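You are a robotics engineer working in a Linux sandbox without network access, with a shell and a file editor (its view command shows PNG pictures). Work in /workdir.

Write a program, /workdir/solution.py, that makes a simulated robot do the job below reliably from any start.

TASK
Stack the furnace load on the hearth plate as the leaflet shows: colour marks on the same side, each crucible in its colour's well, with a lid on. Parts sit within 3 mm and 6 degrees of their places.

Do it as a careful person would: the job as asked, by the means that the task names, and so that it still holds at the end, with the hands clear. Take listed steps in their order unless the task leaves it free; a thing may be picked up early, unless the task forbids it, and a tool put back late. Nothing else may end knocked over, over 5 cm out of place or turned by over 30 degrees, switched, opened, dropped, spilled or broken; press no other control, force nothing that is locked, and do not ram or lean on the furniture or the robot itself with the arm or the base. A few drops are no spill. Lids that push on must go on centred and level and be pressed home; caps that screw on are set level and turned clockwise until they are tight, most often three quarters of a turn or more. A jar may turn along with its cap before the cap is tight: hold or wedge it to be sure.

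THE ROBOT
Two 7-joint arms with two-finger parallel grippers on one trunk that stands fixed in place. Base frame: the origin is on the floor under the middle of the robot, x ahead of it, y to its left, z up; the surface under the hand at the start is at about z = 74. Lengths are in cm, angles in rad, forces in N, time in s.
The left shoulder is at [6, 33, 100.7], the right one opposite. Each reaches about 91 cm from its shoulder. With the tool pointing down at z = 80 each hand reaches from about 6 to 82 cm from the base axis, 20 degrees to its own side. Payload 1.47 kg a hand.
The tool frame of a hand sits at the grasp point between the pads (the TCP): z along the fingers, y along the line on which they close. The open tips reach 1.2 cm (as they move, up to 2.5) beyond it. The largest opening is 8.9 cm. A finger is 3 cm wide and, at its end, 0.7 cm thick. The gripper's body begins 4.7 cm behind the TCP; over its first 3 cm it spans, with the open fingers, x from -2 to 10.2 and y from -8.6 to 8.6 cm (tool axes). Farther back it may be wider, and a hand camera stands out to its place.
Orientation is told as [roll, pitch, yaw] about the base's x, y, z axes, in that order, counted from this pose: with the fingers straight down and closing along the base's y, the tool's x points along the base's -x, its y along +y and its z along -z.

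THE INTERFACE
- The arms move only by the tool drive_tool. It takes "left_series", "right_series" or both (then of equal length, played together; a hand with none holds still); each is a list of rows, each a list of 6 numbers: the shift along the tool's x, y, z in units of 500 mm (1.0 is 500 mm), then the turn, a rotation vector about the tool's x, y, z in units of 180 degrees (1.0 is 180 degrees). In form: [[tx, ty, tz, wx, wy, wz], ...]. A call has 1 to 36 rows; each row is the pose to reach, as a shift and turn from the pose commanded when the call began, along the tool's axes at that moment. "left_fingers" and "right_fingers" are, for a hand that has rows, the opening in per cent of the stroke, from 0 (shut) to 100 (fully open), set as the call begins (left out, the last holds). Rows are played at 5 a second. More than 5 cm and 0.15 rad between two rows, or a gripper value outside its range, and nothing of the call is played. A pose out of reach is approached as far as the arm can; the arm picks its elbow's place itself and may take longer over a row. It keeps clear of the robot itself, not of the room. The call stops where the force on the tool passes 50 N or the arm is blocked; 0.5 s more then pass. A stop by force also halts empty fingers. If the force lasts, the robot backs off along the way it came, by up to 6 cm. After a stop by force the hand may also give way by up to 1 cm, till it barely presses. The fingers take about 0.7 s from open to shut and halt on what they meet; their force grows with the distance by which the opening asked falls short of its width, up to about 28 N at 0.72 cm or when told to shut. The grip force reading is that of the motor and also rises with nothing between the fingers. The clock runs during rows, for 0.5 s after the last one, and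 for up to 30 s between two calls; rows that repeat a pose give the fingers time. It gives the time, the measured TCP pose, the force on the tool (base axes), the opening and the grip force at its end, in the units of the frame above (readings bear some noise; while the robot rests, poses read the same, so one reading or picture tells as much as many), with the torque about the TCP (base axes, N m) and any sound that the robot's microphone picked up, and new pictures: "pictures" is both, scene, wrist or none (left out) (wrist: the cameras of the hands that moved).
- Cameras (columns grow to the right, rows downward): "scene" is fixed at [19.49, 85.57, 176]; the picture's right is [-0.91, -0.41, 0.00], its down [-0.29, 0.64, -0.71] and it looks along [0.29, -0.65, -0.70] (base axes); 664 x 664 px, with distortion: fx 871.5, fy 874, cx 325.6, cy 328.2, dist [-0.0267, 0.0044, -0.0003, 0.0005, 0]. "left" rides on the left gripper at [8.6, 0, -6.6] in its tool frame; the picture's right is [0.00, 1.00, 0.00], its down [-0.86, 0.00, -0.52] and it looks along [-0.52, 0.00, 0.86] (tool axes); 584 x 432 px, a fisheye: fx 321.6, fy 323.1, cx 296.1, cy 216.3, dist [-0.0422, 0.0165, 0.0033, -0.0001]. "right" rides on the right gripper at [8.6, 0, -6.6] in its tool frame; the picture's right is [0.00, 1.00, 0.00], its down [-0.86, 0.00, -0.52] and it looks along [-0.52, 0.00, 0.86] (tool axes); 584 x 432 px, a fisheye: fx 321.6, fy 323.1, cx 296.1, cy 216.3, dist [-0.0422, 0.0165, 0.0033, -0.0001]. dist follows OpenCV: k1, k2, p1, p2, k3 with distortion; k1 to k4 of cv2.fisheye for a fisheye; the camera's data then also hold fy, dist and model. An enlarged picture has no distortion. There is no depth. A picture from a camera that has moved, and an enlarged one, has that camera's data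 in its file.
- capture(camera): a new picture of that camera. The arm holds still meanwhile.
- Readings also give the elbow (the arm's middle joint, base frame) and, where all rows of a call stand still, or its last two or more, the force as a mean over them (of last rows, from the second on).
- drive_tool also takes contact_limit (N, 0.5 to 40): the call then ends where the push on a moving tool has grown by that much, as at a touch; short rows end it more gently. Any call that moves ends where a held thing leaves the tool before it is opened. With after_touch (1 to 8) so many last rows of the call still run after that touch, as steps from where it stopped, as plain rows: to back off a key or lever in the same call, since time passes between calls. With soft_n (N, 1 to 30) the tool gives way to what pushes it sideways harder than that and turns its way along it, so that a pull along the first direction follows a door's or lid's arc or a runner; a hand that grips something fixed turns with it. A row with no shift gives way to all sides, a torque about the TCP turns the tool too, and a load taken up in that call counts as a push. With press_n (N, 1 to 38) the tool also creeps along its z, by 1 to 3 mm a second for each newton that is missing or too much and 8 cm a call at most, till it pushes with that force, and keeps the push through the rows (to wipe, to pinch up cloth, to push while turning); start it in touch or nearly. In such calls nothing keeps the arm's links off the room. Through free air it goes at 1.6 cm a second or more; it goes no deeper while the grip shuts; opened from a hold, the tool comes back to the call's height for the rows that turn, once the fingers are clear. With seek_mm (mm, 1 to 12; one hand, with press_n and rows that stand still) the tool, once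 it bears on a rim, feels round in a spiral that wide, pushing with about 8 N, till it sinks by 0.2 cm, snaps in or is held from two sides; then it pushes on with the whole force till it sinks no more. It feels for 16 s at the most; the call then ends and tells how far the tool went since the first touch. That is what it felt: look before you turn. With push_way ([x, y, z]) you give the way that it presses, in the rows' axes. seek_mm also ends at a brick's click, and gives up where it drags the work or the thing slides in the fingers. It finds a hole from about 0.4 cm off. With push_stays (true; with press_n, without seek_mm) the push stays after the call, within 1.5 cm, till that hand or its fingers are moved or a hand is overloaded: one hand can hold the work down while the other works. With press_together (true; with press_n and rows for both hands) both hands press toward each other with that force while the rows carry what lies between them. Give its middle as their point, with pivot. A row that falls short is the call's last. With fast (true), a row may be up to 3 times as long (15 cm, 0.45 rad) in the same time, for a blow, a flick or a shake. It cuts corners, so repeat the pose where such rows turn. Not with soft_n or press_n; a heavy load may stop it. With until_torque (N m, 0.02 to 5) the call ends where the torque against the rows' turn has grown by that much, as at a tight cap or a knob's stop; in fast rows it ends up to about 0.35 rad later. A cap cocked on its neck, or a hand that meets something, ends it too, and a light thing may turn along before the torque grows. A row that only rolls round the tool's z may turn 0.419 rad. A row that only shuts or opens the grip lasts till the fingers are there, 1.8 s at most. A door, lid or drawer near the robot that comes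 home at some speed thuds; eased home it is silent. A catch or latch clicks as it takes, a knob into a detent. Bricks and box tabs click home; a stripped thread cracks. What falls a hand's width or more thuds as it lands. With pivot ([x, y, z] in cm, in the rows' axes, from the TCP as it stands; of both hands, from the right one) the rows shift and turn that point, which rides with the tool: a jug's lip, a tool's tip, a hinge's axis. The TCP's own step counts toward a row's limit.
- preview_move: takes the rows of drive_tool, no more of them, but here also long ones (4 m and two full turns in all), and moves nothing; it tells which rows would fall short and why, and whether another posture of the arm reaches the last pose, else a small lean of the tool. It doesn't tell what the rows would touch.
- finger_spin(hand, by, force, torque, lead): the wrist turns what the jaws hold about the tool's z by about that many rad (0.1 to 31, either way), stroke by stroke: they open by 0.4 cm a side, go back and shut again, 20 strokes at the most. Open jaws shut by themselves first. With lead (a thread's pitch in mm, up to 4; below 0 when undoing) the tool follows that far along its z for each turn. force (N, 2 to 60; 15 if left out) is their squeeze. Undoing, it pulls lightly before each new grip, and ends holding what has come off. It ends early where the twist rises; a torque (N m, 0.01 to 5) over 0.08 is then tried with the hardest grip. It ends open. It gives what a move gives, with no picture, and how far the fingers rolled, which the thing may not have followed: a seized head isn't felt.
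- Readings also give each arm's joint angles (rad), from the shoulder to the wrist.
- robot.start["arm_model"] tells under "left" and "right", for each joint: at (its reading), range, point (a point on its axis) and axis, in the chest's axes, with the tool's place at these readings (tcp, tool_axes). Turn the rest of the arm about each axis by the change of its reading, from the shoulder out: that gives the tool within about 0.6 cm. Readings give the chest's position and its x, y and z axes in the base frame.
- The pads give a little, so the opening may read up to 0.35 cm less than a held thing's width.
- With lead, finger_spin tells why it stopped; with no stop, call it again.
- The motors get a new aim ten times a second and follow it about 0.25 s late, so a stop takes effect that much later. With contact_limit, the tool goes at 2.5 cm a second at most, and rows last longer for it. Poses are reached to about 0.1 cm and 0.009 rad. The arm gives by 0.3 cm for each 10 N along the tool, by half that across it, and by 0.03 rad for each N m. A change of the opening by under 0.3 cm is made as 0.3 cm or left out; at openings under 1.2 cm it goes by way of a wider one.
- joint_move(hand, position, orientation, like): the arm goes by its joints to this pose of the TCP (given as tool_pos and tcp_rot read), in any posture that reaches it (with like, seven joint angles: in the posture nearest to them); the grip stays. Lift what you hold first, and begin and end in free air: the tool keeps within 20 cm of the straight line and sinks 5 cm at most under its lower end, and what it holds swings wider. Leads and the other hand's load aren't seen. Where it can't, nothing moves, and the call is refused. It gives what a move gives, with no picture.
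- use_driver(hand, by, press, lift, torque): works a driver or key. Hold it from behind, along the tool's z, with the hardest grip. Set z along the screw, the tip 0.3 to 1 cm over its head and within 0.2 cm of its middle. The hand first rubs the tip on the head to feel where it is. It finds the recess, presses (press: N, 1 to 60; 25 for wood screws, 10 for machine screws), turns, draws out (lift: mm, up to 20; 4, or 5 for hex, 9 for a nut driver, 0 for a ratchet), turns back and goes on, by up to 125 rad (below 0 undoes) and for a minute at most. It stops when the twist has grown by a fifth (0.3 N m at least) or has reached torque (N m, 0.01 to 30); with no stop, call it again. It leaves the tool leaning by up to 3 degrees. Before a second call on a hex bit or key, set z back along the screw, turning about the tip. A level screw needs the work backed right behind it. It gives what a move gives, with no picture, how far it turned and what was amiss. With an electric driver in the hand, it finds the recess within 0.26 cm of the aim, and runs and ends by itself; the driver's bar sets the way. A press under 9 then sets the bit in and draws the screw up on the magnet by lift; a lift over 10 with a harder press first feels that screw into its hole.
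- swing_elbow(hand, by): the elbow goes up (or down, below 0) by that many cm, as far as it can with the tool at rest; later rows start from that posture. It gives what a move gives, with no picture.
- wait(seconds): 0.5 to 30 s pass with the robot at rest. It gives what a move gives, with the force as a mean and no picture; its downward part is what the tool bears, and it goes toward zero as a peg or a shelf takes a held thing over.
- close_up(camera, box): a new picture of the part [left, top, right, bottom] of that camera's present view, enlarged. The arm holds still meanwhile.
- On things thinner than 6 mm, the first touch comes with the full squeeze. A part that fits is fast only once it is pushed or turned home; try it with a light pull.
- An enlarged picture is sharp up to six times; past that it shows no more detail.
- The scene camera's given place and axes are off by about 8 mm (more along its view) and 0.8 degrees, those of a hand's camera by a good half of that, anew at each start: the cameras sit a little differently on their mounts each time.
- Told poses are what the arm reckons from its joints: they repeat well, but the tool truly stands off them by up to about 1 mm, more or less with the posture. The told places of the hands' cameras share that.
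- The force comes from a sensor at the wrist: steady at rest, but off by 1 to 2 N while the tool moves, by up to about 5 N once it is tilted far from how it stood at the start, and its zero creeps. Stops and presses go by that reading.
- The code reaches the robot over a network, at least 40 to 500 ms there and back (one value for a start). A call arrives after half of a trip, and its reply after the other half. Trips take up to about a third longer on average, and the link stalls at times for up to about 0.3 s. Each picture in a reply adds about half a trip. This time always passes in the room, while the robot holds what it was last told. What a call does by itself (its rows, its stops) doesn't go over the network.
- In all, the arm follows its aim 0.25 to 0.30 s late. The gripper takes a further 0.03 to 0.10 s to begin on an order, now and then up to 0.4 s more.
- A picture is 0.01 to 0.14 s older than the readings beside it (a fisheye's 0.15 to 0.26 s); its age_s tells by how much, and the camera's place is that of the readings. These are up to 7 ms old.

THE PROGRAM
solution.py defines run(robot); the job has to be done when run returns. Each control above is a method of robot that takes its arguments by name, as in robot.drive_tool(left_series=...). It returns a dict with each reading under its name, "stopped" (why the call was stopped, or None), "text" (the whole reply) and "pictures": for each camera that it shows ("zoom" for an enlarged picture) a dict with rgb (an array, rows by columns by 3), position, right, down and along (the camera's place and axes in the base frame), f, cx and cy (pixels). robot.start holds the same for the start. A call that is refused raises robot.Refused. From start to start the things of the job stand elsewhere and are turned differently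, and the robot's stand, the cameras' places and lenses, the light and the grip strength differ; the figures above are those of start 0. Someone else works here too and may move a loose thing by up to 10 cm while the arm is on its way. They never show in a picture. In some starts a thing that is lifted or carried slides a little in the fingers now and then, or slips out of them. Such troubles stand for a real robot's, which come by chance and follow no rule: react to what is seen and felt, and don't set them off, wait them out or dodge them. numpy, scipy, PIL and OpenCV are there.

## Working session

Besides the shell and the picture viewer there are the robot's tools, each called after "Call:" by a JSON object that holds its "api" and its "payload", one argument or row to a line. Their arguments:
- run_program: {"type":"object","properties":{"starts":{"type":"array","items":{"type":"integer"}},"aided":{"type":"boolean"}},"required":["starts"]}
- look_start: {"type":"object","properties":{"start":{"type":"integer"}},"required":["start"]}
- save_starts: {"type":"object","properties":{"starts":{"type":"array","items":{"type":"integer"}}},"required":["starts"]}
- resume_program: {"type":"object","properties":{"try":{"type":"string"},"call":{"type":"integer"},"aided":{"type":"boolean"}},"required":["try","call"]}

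Start 0 reads:
time: 0.0
left_tool_pos: [40.58, 22.21, 103.1]
left_tcp_rot: [0.0, 0.0, 0.0]
left_contact_force: [0.0, 0.0, 0.0]
left_wrist_torque: [0.0, 0.0, 0.0]
left_gripper_width: 8.9
left_gripper_force: 0.1
left_joint angles: [1.225, -0.567, -0.731, 2.229, -0.375, 1.37, -2.487]
left_elbow: [5.12, 45.89, 127.5]
right_tool_pos: [45.02, -66.82, 100.93]
right_tcp_rot: [0.0, 0.0, 0.0]
right_contact_force: [0.0, 0.0, 0.0]
right_wrist_torque: [0.0, 0.0, 0.0]
right_gripper_width: 8.9
right_gripper_force: 0.1
right_joint angles: [-0.48, 0.136, -0.251, 1.759, 0.035, 1.25, 2.402]
right_elbow: [13.39, -38.31, 128.99]
chest position: [0.0, 0.0, 100.7]
chest axes: [[1.0, 0.0004, 0.0], [-0.0004, 1.0, 0.0], [0.0, 0.0, 1.0]]
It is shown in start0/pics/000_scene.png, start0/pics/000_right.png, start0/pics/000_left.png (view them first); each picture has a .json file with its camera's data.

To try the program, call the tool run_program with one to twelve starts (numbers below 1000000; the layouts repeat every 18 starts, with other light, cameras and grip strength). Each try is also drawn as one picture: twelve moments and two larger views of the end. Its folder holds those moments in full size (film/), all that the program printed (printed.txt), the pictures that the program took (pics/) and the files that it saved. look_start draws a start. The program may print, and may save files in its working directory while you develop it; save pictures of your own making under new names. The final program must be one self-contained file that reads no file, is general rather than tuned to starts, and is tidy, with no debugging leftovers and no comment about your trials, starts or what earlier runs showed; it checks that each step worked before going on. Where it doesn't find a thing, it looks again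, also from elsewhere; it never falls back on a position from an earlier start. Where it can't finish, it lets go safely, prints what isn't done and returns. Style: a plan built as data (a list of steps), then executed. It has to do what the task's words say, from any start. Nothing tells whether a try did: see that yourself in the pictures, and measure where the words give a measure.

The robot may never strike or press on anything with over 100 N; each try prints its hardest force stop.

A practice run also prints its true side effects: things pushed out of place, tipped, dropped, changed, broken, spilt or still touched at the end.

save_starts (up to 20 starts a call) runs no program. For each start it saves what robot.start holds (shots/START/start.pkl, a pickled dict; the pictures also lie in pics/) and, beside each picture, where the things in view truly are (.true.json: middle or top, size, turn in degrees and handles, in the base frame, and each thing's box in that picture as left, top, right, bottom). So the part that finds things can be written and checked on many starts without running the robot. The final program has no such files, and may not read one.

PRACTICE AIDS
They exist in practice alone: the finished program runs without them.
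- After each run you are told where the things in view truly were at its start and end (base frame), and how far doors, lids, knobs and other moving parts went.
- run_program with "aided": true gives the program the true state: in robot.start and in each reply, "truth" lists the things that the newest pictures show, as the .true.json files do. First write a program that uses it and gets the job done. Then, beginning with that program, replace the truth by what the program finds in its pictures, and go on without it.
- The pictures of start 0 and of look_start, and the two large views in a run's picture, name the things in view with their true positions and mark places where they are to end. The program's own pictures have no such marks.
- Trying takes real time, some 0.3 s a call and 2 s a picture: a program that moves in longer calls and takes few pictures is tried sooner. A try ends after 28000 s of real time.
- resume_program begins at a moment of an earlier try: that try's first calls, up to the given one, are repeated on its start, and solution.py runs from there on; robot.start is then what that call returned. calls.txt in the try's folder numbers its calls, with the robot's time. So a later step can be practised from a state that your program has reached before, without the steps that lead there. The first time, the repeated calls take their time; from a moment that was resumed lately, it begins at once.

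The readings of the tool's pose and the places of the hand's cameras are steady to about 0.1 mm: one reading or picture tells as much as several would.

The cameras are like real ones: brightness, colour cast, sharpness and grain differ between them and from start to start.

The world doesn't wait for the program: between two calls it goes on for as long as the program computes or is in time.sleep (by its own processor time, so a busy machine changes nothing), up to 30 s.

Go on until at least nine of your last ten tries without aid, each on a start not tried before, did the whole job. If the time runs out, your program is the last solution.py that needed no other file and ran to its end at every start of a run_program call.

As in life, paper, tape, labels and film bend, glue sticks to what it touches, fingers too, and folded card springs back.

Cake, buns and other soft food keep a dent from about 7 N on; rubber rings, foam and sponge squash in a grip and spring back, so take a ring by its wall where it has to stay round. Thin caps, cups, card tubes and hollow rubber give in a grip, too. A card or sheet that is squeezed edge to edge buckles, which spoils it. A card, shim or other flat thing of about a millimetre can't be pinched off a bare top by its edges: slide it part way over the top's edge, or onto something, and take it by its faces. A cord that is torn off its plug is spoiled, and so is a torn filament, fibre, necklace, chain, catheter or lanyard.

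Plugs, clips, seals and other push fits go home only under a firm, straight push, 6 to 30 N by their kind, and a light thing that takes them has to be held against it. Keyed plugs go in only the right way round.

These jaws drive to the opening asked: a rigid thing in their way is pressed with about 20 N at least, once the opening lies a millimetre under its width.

```bash
cd /workdir; ls -laR . | head -60; nproc; python3 -V; python3 -c "import cv2, scipy, numpy; print(cv2.__version__, scipy.__version__, numpy.__version__)"
```

```text
.:
total 16
drwxr-xr-x  4 agent agent 4096 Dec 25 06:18 .
drwxr-xr-x 22 root  root  4096 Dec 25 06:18 ..
drwxr-xr-x  2 agent agent 4096 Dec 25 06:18 pics
drwxr-xr-x  3 agent agent 4096 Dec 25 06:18 start0

./pics:
total 8
drwxr-xr-x 2 agent agent 4096 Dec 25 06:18 .
drwxr-xr-x 4 agent agent 4096 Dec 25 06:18 ..

./start0:
total 12
drwxr-xr-x 3 agent agent 4096 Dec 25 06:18 .
drwxr-xr-x 4 agent agent 4096 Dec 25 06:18 ..
drwxr-xr-x 2 agent agent 4096 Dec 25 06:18 pics

./start0/pics:
total 1240
drwxr-xr-x 2 agent agent   4096 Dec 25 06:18 .
drwxr-xr-x 3 agent agent   4096 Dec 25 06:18 ..
-rw-r--r-- 1 agent agent    266 Jan  1  1970 000_left.json
-rw-r--r-- 1 agent agent 316267 Jan  1  1970 000_left.png
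-rw-r--r-- 1 agent agent    270 Jan  1  1970 000_right.json
-rw-r--r-- 1 agent agent 331382 Jan  1  1970 000_right.png
-rw-r--r-- 1 agent agent    275 Jan  1  1970 000_scene.json
-rw-r--r-- 1 agent agent 597678 Jan  1  1970 000_scene.png
2
Python 3.13.15
4.12.0 1.16.1 2.3.5
```

View /workdir/start0/pics/000_scene.png

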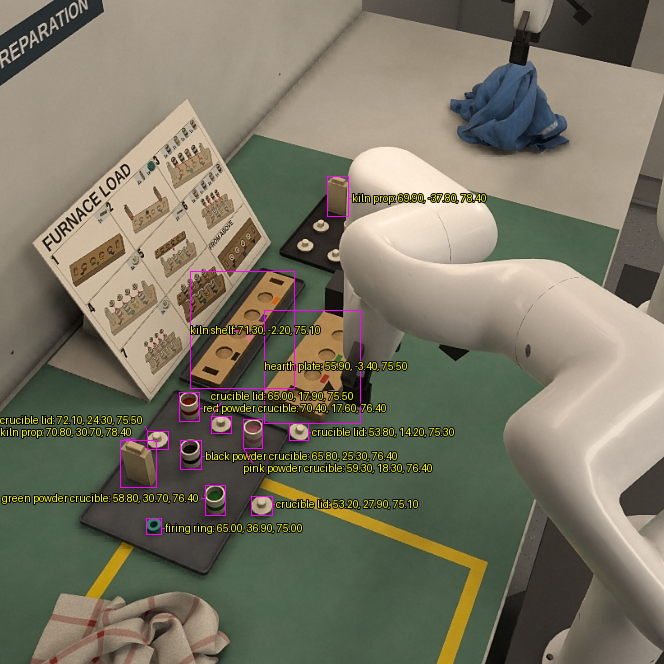

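View /workdir/start0/pics/000_right.png

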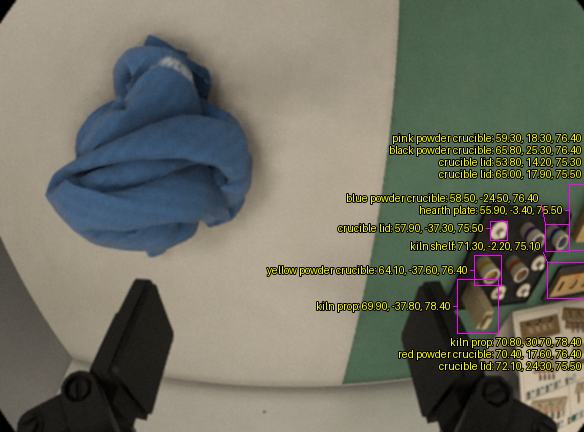

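View /workdir/start0/pics/000_left.png

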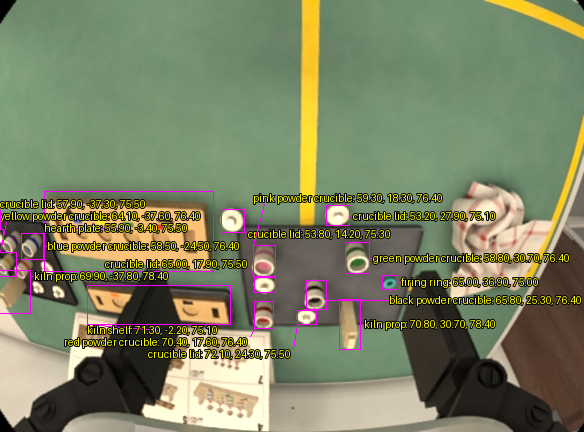

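Call:
{"api": "save_starts", "payload": {
  "starts": [0,1,2,3,4,5,6,7,8,9,10,11,12,13,14,15,16,17]
}}

```text
shots/0: start.pkl, pics/000_scene.true.json, pics/000_right.true.json, pics/000_left.true.json
shots/1: start.pkl, pics/000_scene.true.json, pics/000_right.true.json, pics/000_left.true.json
shots/2: start.pkl, pics/000_scene.true.json, pics/000_right.true.json, pics/000_left.true.json
shots/3: start.pkl, pics/000_scene.true.json, pics/000_right.true.json, pics/000_left.true.json
shots/4: start.pkl, pics/000_scene.true.json, pics/000_right.true.json, pics/000_left.true.json
shots/5: start.pkl, pics/000_scene.true.json, pics/000_right.true.json, pics/000_left.true.json
shots/6: start.pkl, pics/000_scene.true.json, pics/000_right.true.json, pics/000_left.true.json
shots/7: start.pkl, pics/000_scene.true.json, pics/000_right.true.json, pics/000_left.true.json
shots/8: start.pkl, pics/000_scene.true.json, pics/000_right.true.json, pics/000_left.true.json
shots/9: start.pkl, pics/000_scene.true.json, pics/000_right.true.json, pics/000_left.true.json
shots/10: start.pkl, pics/000_scene.true.json, pics/000_right.true.json, pics/000_left.true.json
shots/11: start.pkl, pics/000_scene.true.json, pics/000_right.true.json, pics/000_left.true.json
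shots/12: start.pkl, pics/000_scene.true.json, pics/000_right.true.json, pics/000_left.true.json
shots/13: start.pkl, pics/000_scene.true.json, pics/000_right.true.json, pics/000_left.true.json
shots/14: start.pkl, pics/000_scene.true.json, pics/000_right.true.json, pics/000_left.true.json
shots/15: start.pkl, pics/000_scene.true.json, pics/000_right.true.json, pics/000_left.true.json
shots/16: start.pkl, pics/000_scene.true.json, pics/000_right.true.json, pics/000_left.true.json
shots/17: start.pkl, pics/000_scene.true.json, pics/000_right.true.json, pics/000_left.true.json
```

```bash
cd /workdir; cat start0/pics/*.json; ls -R shots | head -40
```

```text
{"position": [31.88, 22.26, 109.7], "right": [-0.0007, 1.0, -0.0002], "down": [0.856, 0.0006, 0.517], "along": [0.517, 0.0002, -0.856], "f": 321.6, "cx": 296.1, "cy": 216.3, "fy": 323.1, "dist": [-0.0422, 0.0165, 0.0033, -0.0001], "model": "fisheye", "age_s": 0.197}{"position": [36.39, -66.83, 107.56], "right": [-0.0006, 1.0, -0.0004], "down": [0.8558, 0.0007, 0.5172], "along": [0.5172, -0.0, -0.8558], "f": 321.6, "cx": 296.1, "cy": 216.3, "fy": 323.1, "dist": [-0.0422, 0.0165, 0.0033, -0.0001], "model": "fisheye", "age_s": 0.229}{"position": [19.49, 85.57, 176.0], "right": [-0.9142, -0.4053, 0.0], "down": [-0.2855, 0.6439, -0.7099], "along": [0.2877, -0.6489, -0.7043], "f": 871.5, "cx": 325.6, "cy": 328.2, "fy": 874.0, "dist": [-0.0267, 0.0044, -0.0003, 0.0005, 0], "model": "radial", "age_s": 0.014}shots:
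0
1
10
11
12
13
14
15
16
17
2
3
4
5
6
7
8
9

shots/0:
pics
start.pkl

shots/0/pics:
000_left.json
000_left.png
000_left.true.json
000_right.json
000_right.png
000_right.true.json
000_scene.json
000_scene.png
000_scene.true.json

shots/1:
pics
start.pkl

shots/1/pics:
```

```bash
cd /workdir; python3 -c "
import pickle,json
s=pickle.load(open('shots/0/start.pkl','rb'))
for k,v in s.items():
    if k=='pictures':
        for c,p in v.items(): print(c,{a:(b if a!='rgb' else b.shape) for a,b in p.items()})
    else: print(k,v)
"; cat shots/0/pics/*.true.json
```

```text
stopped None
text time: 0.0
left_tool_pos: [40.58, 22.21, 103.1]
left_tcp_rot: [0.0, 0.0, 0.0]
left_contact_force: [0.0, 0.0, 0.0]
left_wrist_torque: [0.0, 0.0, 0.0]
left_gripper_width: 8.9
left_gripper_force: 0.1
left_joint angles: [1.225, -0.567, -0.731, 2.229, -0.375, 1.37, -2.487]
left_elbow: [5.12, 45.89, 127.5]
right_tool_pos: [45.02, -66.82, 100.93]
right_tcp_rot: [0.0, 0.0, 0.0]
right_contact_force: [0.0, 0.0, 0.0]
right_wrist_torque: [0.0, 0.0, 0.0]
right_gripper_width: 8.9
right_gripper_force: 0.1
right_joint angles: [-0.48, 0.136, -0.251, 1.759, 0.035, 1.25, 2.402]
right_elbow: [13.39, -38.31, 128.99]
chest position: [0.0, 0.0, 100.7]
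chest axes: [[1.0, 0.0004, 0.0], [-0.0004, 1.0, 0.0], [0.0, 0.0, 1.0]]
time 0.0
left_tool_pos [40.58, 22.21, 103.1]
left_tcp_rot [0.0, 0.0, 0.0]
left_contact_force [0.0, 0.0, 0.0]
left_wrist_torque [0.0, 0.0, 0.0]
left_gripper_width 8.9
left_gripper_force 0.1
left_joint angles [1.225, -0.567, -0.731, 2.229, -0.375, 1.37, -2.487]
left_elbow [5.12, 45.89, 127.5]
right_tool_pos [45.02, -66.82, 100.93]
right_tcp_rot [0.0, 0.0, 0.0]
right_contact_force [0.0, 0.0, 0.0]
right_wrist_torque [0.0, 0.0, 0.0]
right_gripper_width 8.9
right_gripper_force 0.1
right_joint angles [-0.48, 0.136, -0.251, 1.759, 0.035, 1.25, 2.402]
right_elbow [13.39, -38.31, 128.99]
chest position [0.0, 0.0, 100.7]
chest axes [[1.0, 0.0004, 0.0], [-0.0004, 1.0, 0.0], [0.0, 0.0, 1.0]]
scene {'position': array([ 19.49,  85.57, 176.  ]), 'right': array([-0.9142, -0.4053,  0.    ]), 'down': array([-0.2855,  0.6439, -0.7099]), 'along': array([ 0.2877, -0.6489, -0.7043]), 'f': 871.5, 'cx': 325.6, 'cy': 328.2, 'fy': 874.0, 'dist': array([-0.0267,  0.0044, -0.0003,  0.0005,  0.    ]), 'model': 'radial', 'age_s': 0.014, 'rgb': (664, 664, 3)}
right {'position': array([ 36.39, -66.83, 107.56]), 'right': array([-6.e-04,  1.e+00, -4.e-04]), 'down': array([8.558e-01, 7.000e-04, 5.172e-01]), 'along': array([ 0.5172, -0.    , -0.8558]), 'f': 321.6, 'cx': 296.1, 'cy': 216.3, 'fy': 323.1, 'dist': array([-0.0422,  0.0165,  0.0033, -0.0001]), 'model': 'fisheye', 'age_s': 0.229, 'rgb': (432, 584, 3)}
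left {'position': array([ 31.88,  22.26, 109.7 ]), 'right': array([-7.e-04,  1.e+00, -2.e-04]), 'down': array([8.56e-01, 6.00e-04, 5.17e-01]), 'along': array([ 5.17e-01,  2.00e-04, -8.56e-01]), 'f': 321.6, 'cx': 296.1, 'cy': 216.3, 'fy': 323.1, 'dist': array([-0.0422,  0.0165,  0.0033, -0.0001]), 'model': 'fisheye', 'age_s': 0.197, 'rgb': (432, 584, 3)}
arm_model {'left': {'at': [1.22452, -0.56688, -0.73164, 2.22791, -0.37437, 1.37078, -2.48709], 'range': [[-3.05433, 3.05433], [-2.02458, 2.05949], [-3.05433, 3.05433], [-0.05236, 3.15905], [-3.05433, 3.05433], [-1.65806, 3.10669], [-3.05433, 3.05433]], 'point': [[6.0, 33.0, 0.0], [6.0, 33.0, 0.0], [0.66, 47.8, 24.72], [5.08, 45.89, 26.81], [34.57, 26.83, 27.07], [34.57, 26.83, 27.07], [40.6, 22.21, 17.37]], 'axis': [[0.0, 0.0, -1.0], [0.9407, 0.3393, 0.0], [0.1822, -0.5052, -0.8436], [0.5088, 0.7826, -0.3588], [-0.7775, 0.5966, 0.1989], [0.6087, 0.7934, -0.0004], [0.0004, 0.0002, 1.0]], 'slides': [False, False, False, False, False, False, False], 'tcp': [40.59, 22.2, 2.39], 'tool_axes': [[-1.0, 0.0, 0.0004], [0.0, 1.0, -0.0002], [-0.0004, -0.0002, -1.0]]}, 'right': {'at': [-0.47944, 0.13666, -0.2522, 1.75912, 0.03578, 1.25035, 2.40122], 'range': [[-3.05433, 3.05433], [-2.02458, 2.05949], [-3.05433, 3.05433], [-0.05236, 3.15905], [-3.05433, 3.05433], [-1.65806, 3.10669], [-3.05433, 3.05433]], 'point': [[6.0, -33.0, 0.0], [6.0, -33.0, 0.0], [9.54, -34.84, 29.03], [13.41, -38.33, 28.33], [39.39, -61.7, 24.9], [39.39, -61.7, 24.9], [45.0, -66.83, 15.2]], 'axis': [[0.0, 0.0, 1.0], [0.4612, 0.8873, 0.0], [0.1209, -0.0628, 0.9907], [0.666, 0.7452, -0.034], [0.7005, -0.6404, -0.315], [0.6747, 0.7381, 0.0], [0.0, -0.0001, -1.0]], 'slides': [False, False, False, False, False, False, False], 'tcp': [45.0, -66.83, 0.22], 'tool_axes':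 [[-1.0, 0.0002, 0.0], [0.0002, 1.0, -0.0001], [0.0, -0.0001, -1.0]]}}
{"time_s": 0.0, "things": [{"name": "hearth plate", "centre": [55.9, -3.4, 75.5], "size": [28.0, 10.0, 2.6], "yaw": -93.0, "tilt": 0, "foot_top_z": [74.2, 76.8], "box": [44, 191, 213, 271]}, {"name": "kiln shelf", "centre": [71.3, -2.2, 75.1], "size": [27.0, 5.4, 1.1], "yaw": -91.0, "tilt": 0, "foot_top_z": [74.6, 75.7], "box": [87, 285, 230, 324]}, {"name": "kiln prop", "centre": [70.8, 30.7, 78.4], "size": [1.6, 3.8, 7.7], "yaw": -90.0, "tilt": 0, "foot_top_z": [74.6, 82.3], "box": [339, 299, 360, 349]}, {"name": "kiln prop", "centre": [69.9, -37.8, 78.4], "size": [1.6, 3.8, 7.7], "yaw": -93.0, "tilt": 0, "foot_top_z": [74.6, 82.3], "box": [-3, 270, 30, 313]}, {"name": "firing ring", "centre": [65.0, 36.9, 75.0], "size": [2.0, 1.9, 0.9], "yaw": -90.0, "tilt": 0, "foot_top_z": [74.6, 75.5], "box": [382, 275, 397, 289]}, {"name": "red powder crucible", "centre": [70.4, 17.6, 76.4], "size": [2.8, 2.8, 3.6], "yaw": -87.0, "tilt": 0, "foot_top_z": [74.6, 78.2], "box": [254, 301, 273, 328]}, {"name": "crucible lid", "centre": [53.2, 27.9, 75.1], "size": [3.0, 3.0, 1.9], "yaw": 105.0, "tilt": 0, "foot_top_z": [74.2, 76.1], "box": [326, 205, 349, 225]}, {"name": "green powder crucible", "centre": [58.8, 30.7, 76.4], "size": [2.8, 2.8, 3.6], "yaw": -90.0, "tilt": 0, "foot_top_z": [74.6, 78.2], "box": [345, 242, 369, 273]}, {"name": "crucible lid", "centre": [65.0, 17.9, 75.5], "size": [3.0, 3.0, 1.9], "yaw": -90.0, "tilt": 0, "foot_top_z": [74.6, 76.5], "box": [254, 277, 275, 292]}, {"name": "yellow powder crucible", "centre": [64.1, -37.6, 76.4], "size": [2.8, 2.8, 3.6], "yaw": -93.0, "tilt": 0, "foot_top_z": [74.6, 78.2], "box": [-3, 252, 16, 276]}, {"name": "crucible lid", "centre": [53.8, 14.2, 75.3], "size":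 [3.0, 3.0, 1.9], "yaw": -89.0, "tilt": 14, "foot_top_z": [74.0, 76.7], "box": [221, 209, 244, 232]}, {"name": "blue powder crucible", "centre": [58.5, -24.5, 76.4], "size": [2.8, 2.8, 3.6], "yaw": -93.0, "tilt": 0, "foot_top_z": [74.6, 78.2], "box": [21, 233, 43, 259]}, {"name": "crucible lid", "centre": [72.1, 24.3, 75.5], "size": [3.0, 3.0, 1.9], "yaw": 126.0, "tilt": 0, "foot_top_z": [74.6, 76.5], "box": [297, 310, 316, 324]}, {"name": "black powder crucible", "centre": [65.8, 25.3, 76.4], "size": [2.8, 2.8, 3.6], "yaw": 25.0, "tilt": 0, "foot_top_z": [74.6, 78.2], "box": [306, 280, 326, 309]}, {"name": "crucible lid", "centre": [57.9, -37.3, 75.5], "size": [3.0, 3.0, 1.9], "yaw": -93.0, "tilt": 0, "foot_top_z": [74.6, 76.5], "box": [-8, 229, 3, 243]}, {"name": "pink powder crucible", "centre": [59.3, 18.3, 76.4], "size": [2.8, 2.8, 3.6], "yaw": 156.0, "tilt": 0, "foot_top_z": [74.6, 78.2], "box": [253, 245, 275, 276]}]}{"time_s": 0.0, "things": [{"name": "hearth plate", "centre": [55.9, -3.4, 75.5], "size": [28.0, 10.0, 2.6], "yaw": -93.0, "tilt": 0, "foot_top_z": [74.2, 76.8], "box": [569, 184, 653, 250]}, {"name": "kiln shelf", "centre": [71.3, -2.2, 75.1], "size": [27.0, 5.4, 1.1], "yaw": -91.0, "tilt": 0, "foot_top_z": [74.6, 75.7], "box": [547, 262, 623, 298]}, {"name": "kiln prop", "centre": [70.8, 30.7, 78.4], "size": [1.6, 3.8, 7.7], "yaw": -90.0, "tilt": 0, "foot_top_z": [74.6, 82.3], "box": [641, 259, 652, 280]}, {"name": "kiln prop", "centre": [69.9, -37.8, 78.4], "size": [1.6, 3.8, 7.7], "yaw": -93.0, "tilt": 0, "foot_top_z": [74.6, 82.3], "box": [457, 279, 498, 333]}, {"name": "firing ring", "centre": [65.0, 36.9, 75.0], "size": [2.0, 1.9, 0.9], "yaw": -90.0, "tilt": 0, "foot_top_z": [74.6, 75.5]}, {"name": "red powder crucible", "centre": [70.4, 17.6,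 76.4], "size": [2.8, 2.8, 3.6], "yaw": -87.0, "tilt": 0, "foot_top_z": [74.6, 78.2], "box": [624, 261, 641, 283]}, {"name": "crucible lid", "centre": [53.2, 27.9, 75.1], "size": [3.0, 3.0, 1.9], "yaw": 105.0, "tilt": 0, "foot_top_z": [74.2, 76.1]}, {"name": "green powder crucible", "centre": [58.8, 30.7, 76.4], "size": [2.8, 2.8, 3.6], "yaw": -90.0, "tilt": 0, "foot_top_z": [74.6, 78.2]}, {"name": "crucible lid", "centre": [65.0, 17.9, 75.5], "size": [3.0, 3.0, 1.9], "yaw": -90.0, "tilt": 0, "foot_top_z": [74.6, 76.5], "box": [636, 246, 645, 257]}, {"name": "yellow powder crucible", "centre": [64.1, -37.6, 76.4], "size": [2.8, 2.8, 3.6], "yaw": -93.0, "tilt": 0, "foot_top_z": [74.6, 78.2], "box": [474, 255, 501, 285]}, {"name": "crucible lid", "centre": [53.8, 14.2, 75.3], "size": [3.0, 3.0, 1.9], "yaw": -89.0, "tilt": 14, "foot_top_z": [74.0, 76.7], "box": [650, 208, 654, 218]}, {"name": "blue powder crucible", "centre": [58.5, -24.5, 76.4], "size": [2.8, 2.8, 3.6], "yaw": -93.0, "tilt": 0, "foot_top_z": [74.6, 78.2], "box": [545, 224, 569, 251]}, {"name": "crucible lid", "centre": [72.1, 24.3, 75.5], "size": [3.0, 3.0, 1.9], "yaw": 126.0, "tilt": 0, "foot_top_z": [74.6, 76.5], "box": [635, 266, 641, 277]}, {"name": "black powder crucible", "centre": [65.8, 25.3, 76.4], "size": [2.8, 2.8, 3.6], "yaw": 25.0, "tilt": 0, "foot_top_z": [74.6, 78.2], "box": [644, 246, 653, 263]}, {"name": "crucible lid", "centre": [57.9, -37.3, 75.5], "size": [3.0, 3.0, 1.9], "yaw": -93.0, "tilt": 0, "foot_top_z": [74.6, 76.5], "box": [490, 221, 507, 240]}, {"name": "pink powder crucible", "centre": [59.3, 18.3, 76.4], "size": [2.8, 2.8, 3.6], "yaw": 156.0, "tilt": 0, "foot_top_z": [74.6, 78.2], "box": [646, 225, 654, 241]}]}{"time_s": 0.0, "things": [{"name": "hearth plate", "centre": [55.9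, -3.4, 75.5], "size": [28.0, 10.0, 2.6], "yaw": -93.0, "tilt": 0, "foot_top_z": [74.2, 76.8], "box": [264, 310, 360, 423]}, {"name": "kiln shelf", "centre": [71.3, -2.2, 75.1], "size": [27.0, 5.4, 1.1], "yaw": -91.0, "tilt": 0, "foot_top_z": [74.6, 75.7], "box": [190, 271, 294, 388]}, {"name": "kiln prop", "centre": [70.8, 30.7, 78.4], "size": [1.6, 3.8, 7.7], "yaw": -90.0, "tilt": 0, "foot_top_z": [74.6, 82.3], "box": [120, 440, 156, 487]}, {"name": "kiln prop", "centre": [69.9, -37.8, 78.4], "size": [1.6, 3.8, 7.7], "yaw": -93.0, "tilt": 0, "foot_top_z": [74.6, 82.3], "box": [327, 176, 348, 216]}, {"name": "firing ring", "centre": [65.0, 36.9, 75.0], "size": [2.0, 1.9, 0.9], "yaw": -90.0, "tilt": 0, "foot_top_z": [74.6, 75.5], "box": [146, 518, 161, 534]}, {"name": "red powder crucible", "centre": [70.4, 17.6, 76.4], "size": [2.8, 2.8, 3.6], "yaw": -87.0, "tilt": 0, "foot_top_z": [74.6, 78.2], "box": [179, 392, 199, 421]}, {"name": "crucible lid", "centre": [53.2, 27.9, 75.1], "size": [3.0, 3.0, 1.9], "yaw": 105.0, "tilt": 0, "foot_top_z": [74.2, 76.1], "box": [251, 496, 272, 515]}, {"name": "green powder crucible", "centre": [58.8, 30.7, 76.4], "size": [2.8, 2.8, 3.6], "yaw": -90.0, "tilt": 0, "foot_top_z": [74.6, 78.2], "box": [205, 485, 225, 515]}, {"name": "crucible lid", "centre": [65.0, 17.9, 75.5], "size": [3.0, 3.0, 1.9], "yaw": -90.0, "tilt": 0, "foot_top_z": [74.6, 76.5], "box": [211, 416, 231, 433]}, {"name": "yellow powder crucible", "centre": [64.1, -37.6, 76.4], "size": [2.8, 2.8, 3.6], "yaw": -93.0, "tilt": 0, "foot_top_z": [74.6, 78.2]}, {"name": "crucible lid", "centre": [53.8, 14.2, 75.3], "size": [3.0, 3.0, 1.9], "yaw": -89.0, "tilt": 14, "foot_top_z": [74.0, 76.7], "box": [289, 423, 308, 440]}, {"name": "blue powder crucible", "centre": [58.5, -24.5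, 76.4], "size": [2.8, 2.8, 3.6], "yaw": -93.0, "tilt": 0, "foot_top_z": [74.6, 78.2]}, {"name": "crucible lid", "centre": [72.1, 24.3, 75.5], "size": [3.0, 3.0, 1.9], "yaw": 126.0, "tilt": 0, "foot_top_z": [74.6, 76.5], "box": [147, 431, 168, 449]}, {"name": "black powder crucible", "centre": [65.8, 25.3, 76.4], "size": [2.8, 2.8, 3.6], "yaw": 25.0, "tilt": 0, "foot_top_z": [74.6, 78.2], "box": [180, 440, 201, 469]}, {"name": "crucible lid", "centre": [57.9, -37.3, 75.5], "size": [3.0, 3.0, 1.9], "yaw": -93.0, "tilt": 0, "foot_top_z": [74.6, 76.5]}, {"name": "pink powder crucible", "centre": [59.3, 18.3, 76.4], "size": [2.8, 2.8, 3.6], "yaw": 156.0, "tilt": 0, "foot_top_z": [74.6, 78.2], "box": [243, 419, 262, 448]}]}
```

```bash
cd /workdir; mkdir -p v; python3 -c "
from PIL import Image
for j in range(3):
    im=Image.new('RGB',(664*3,664*2))
    for i in range(6):
        im.paste(Image.open(f'shots/{j*6+i}/pics/000_scene.png'),((i%3)*664,(i//3)*664))
    im.save(f'v/sc{j}.png')
"
```

```text
(no output)
```

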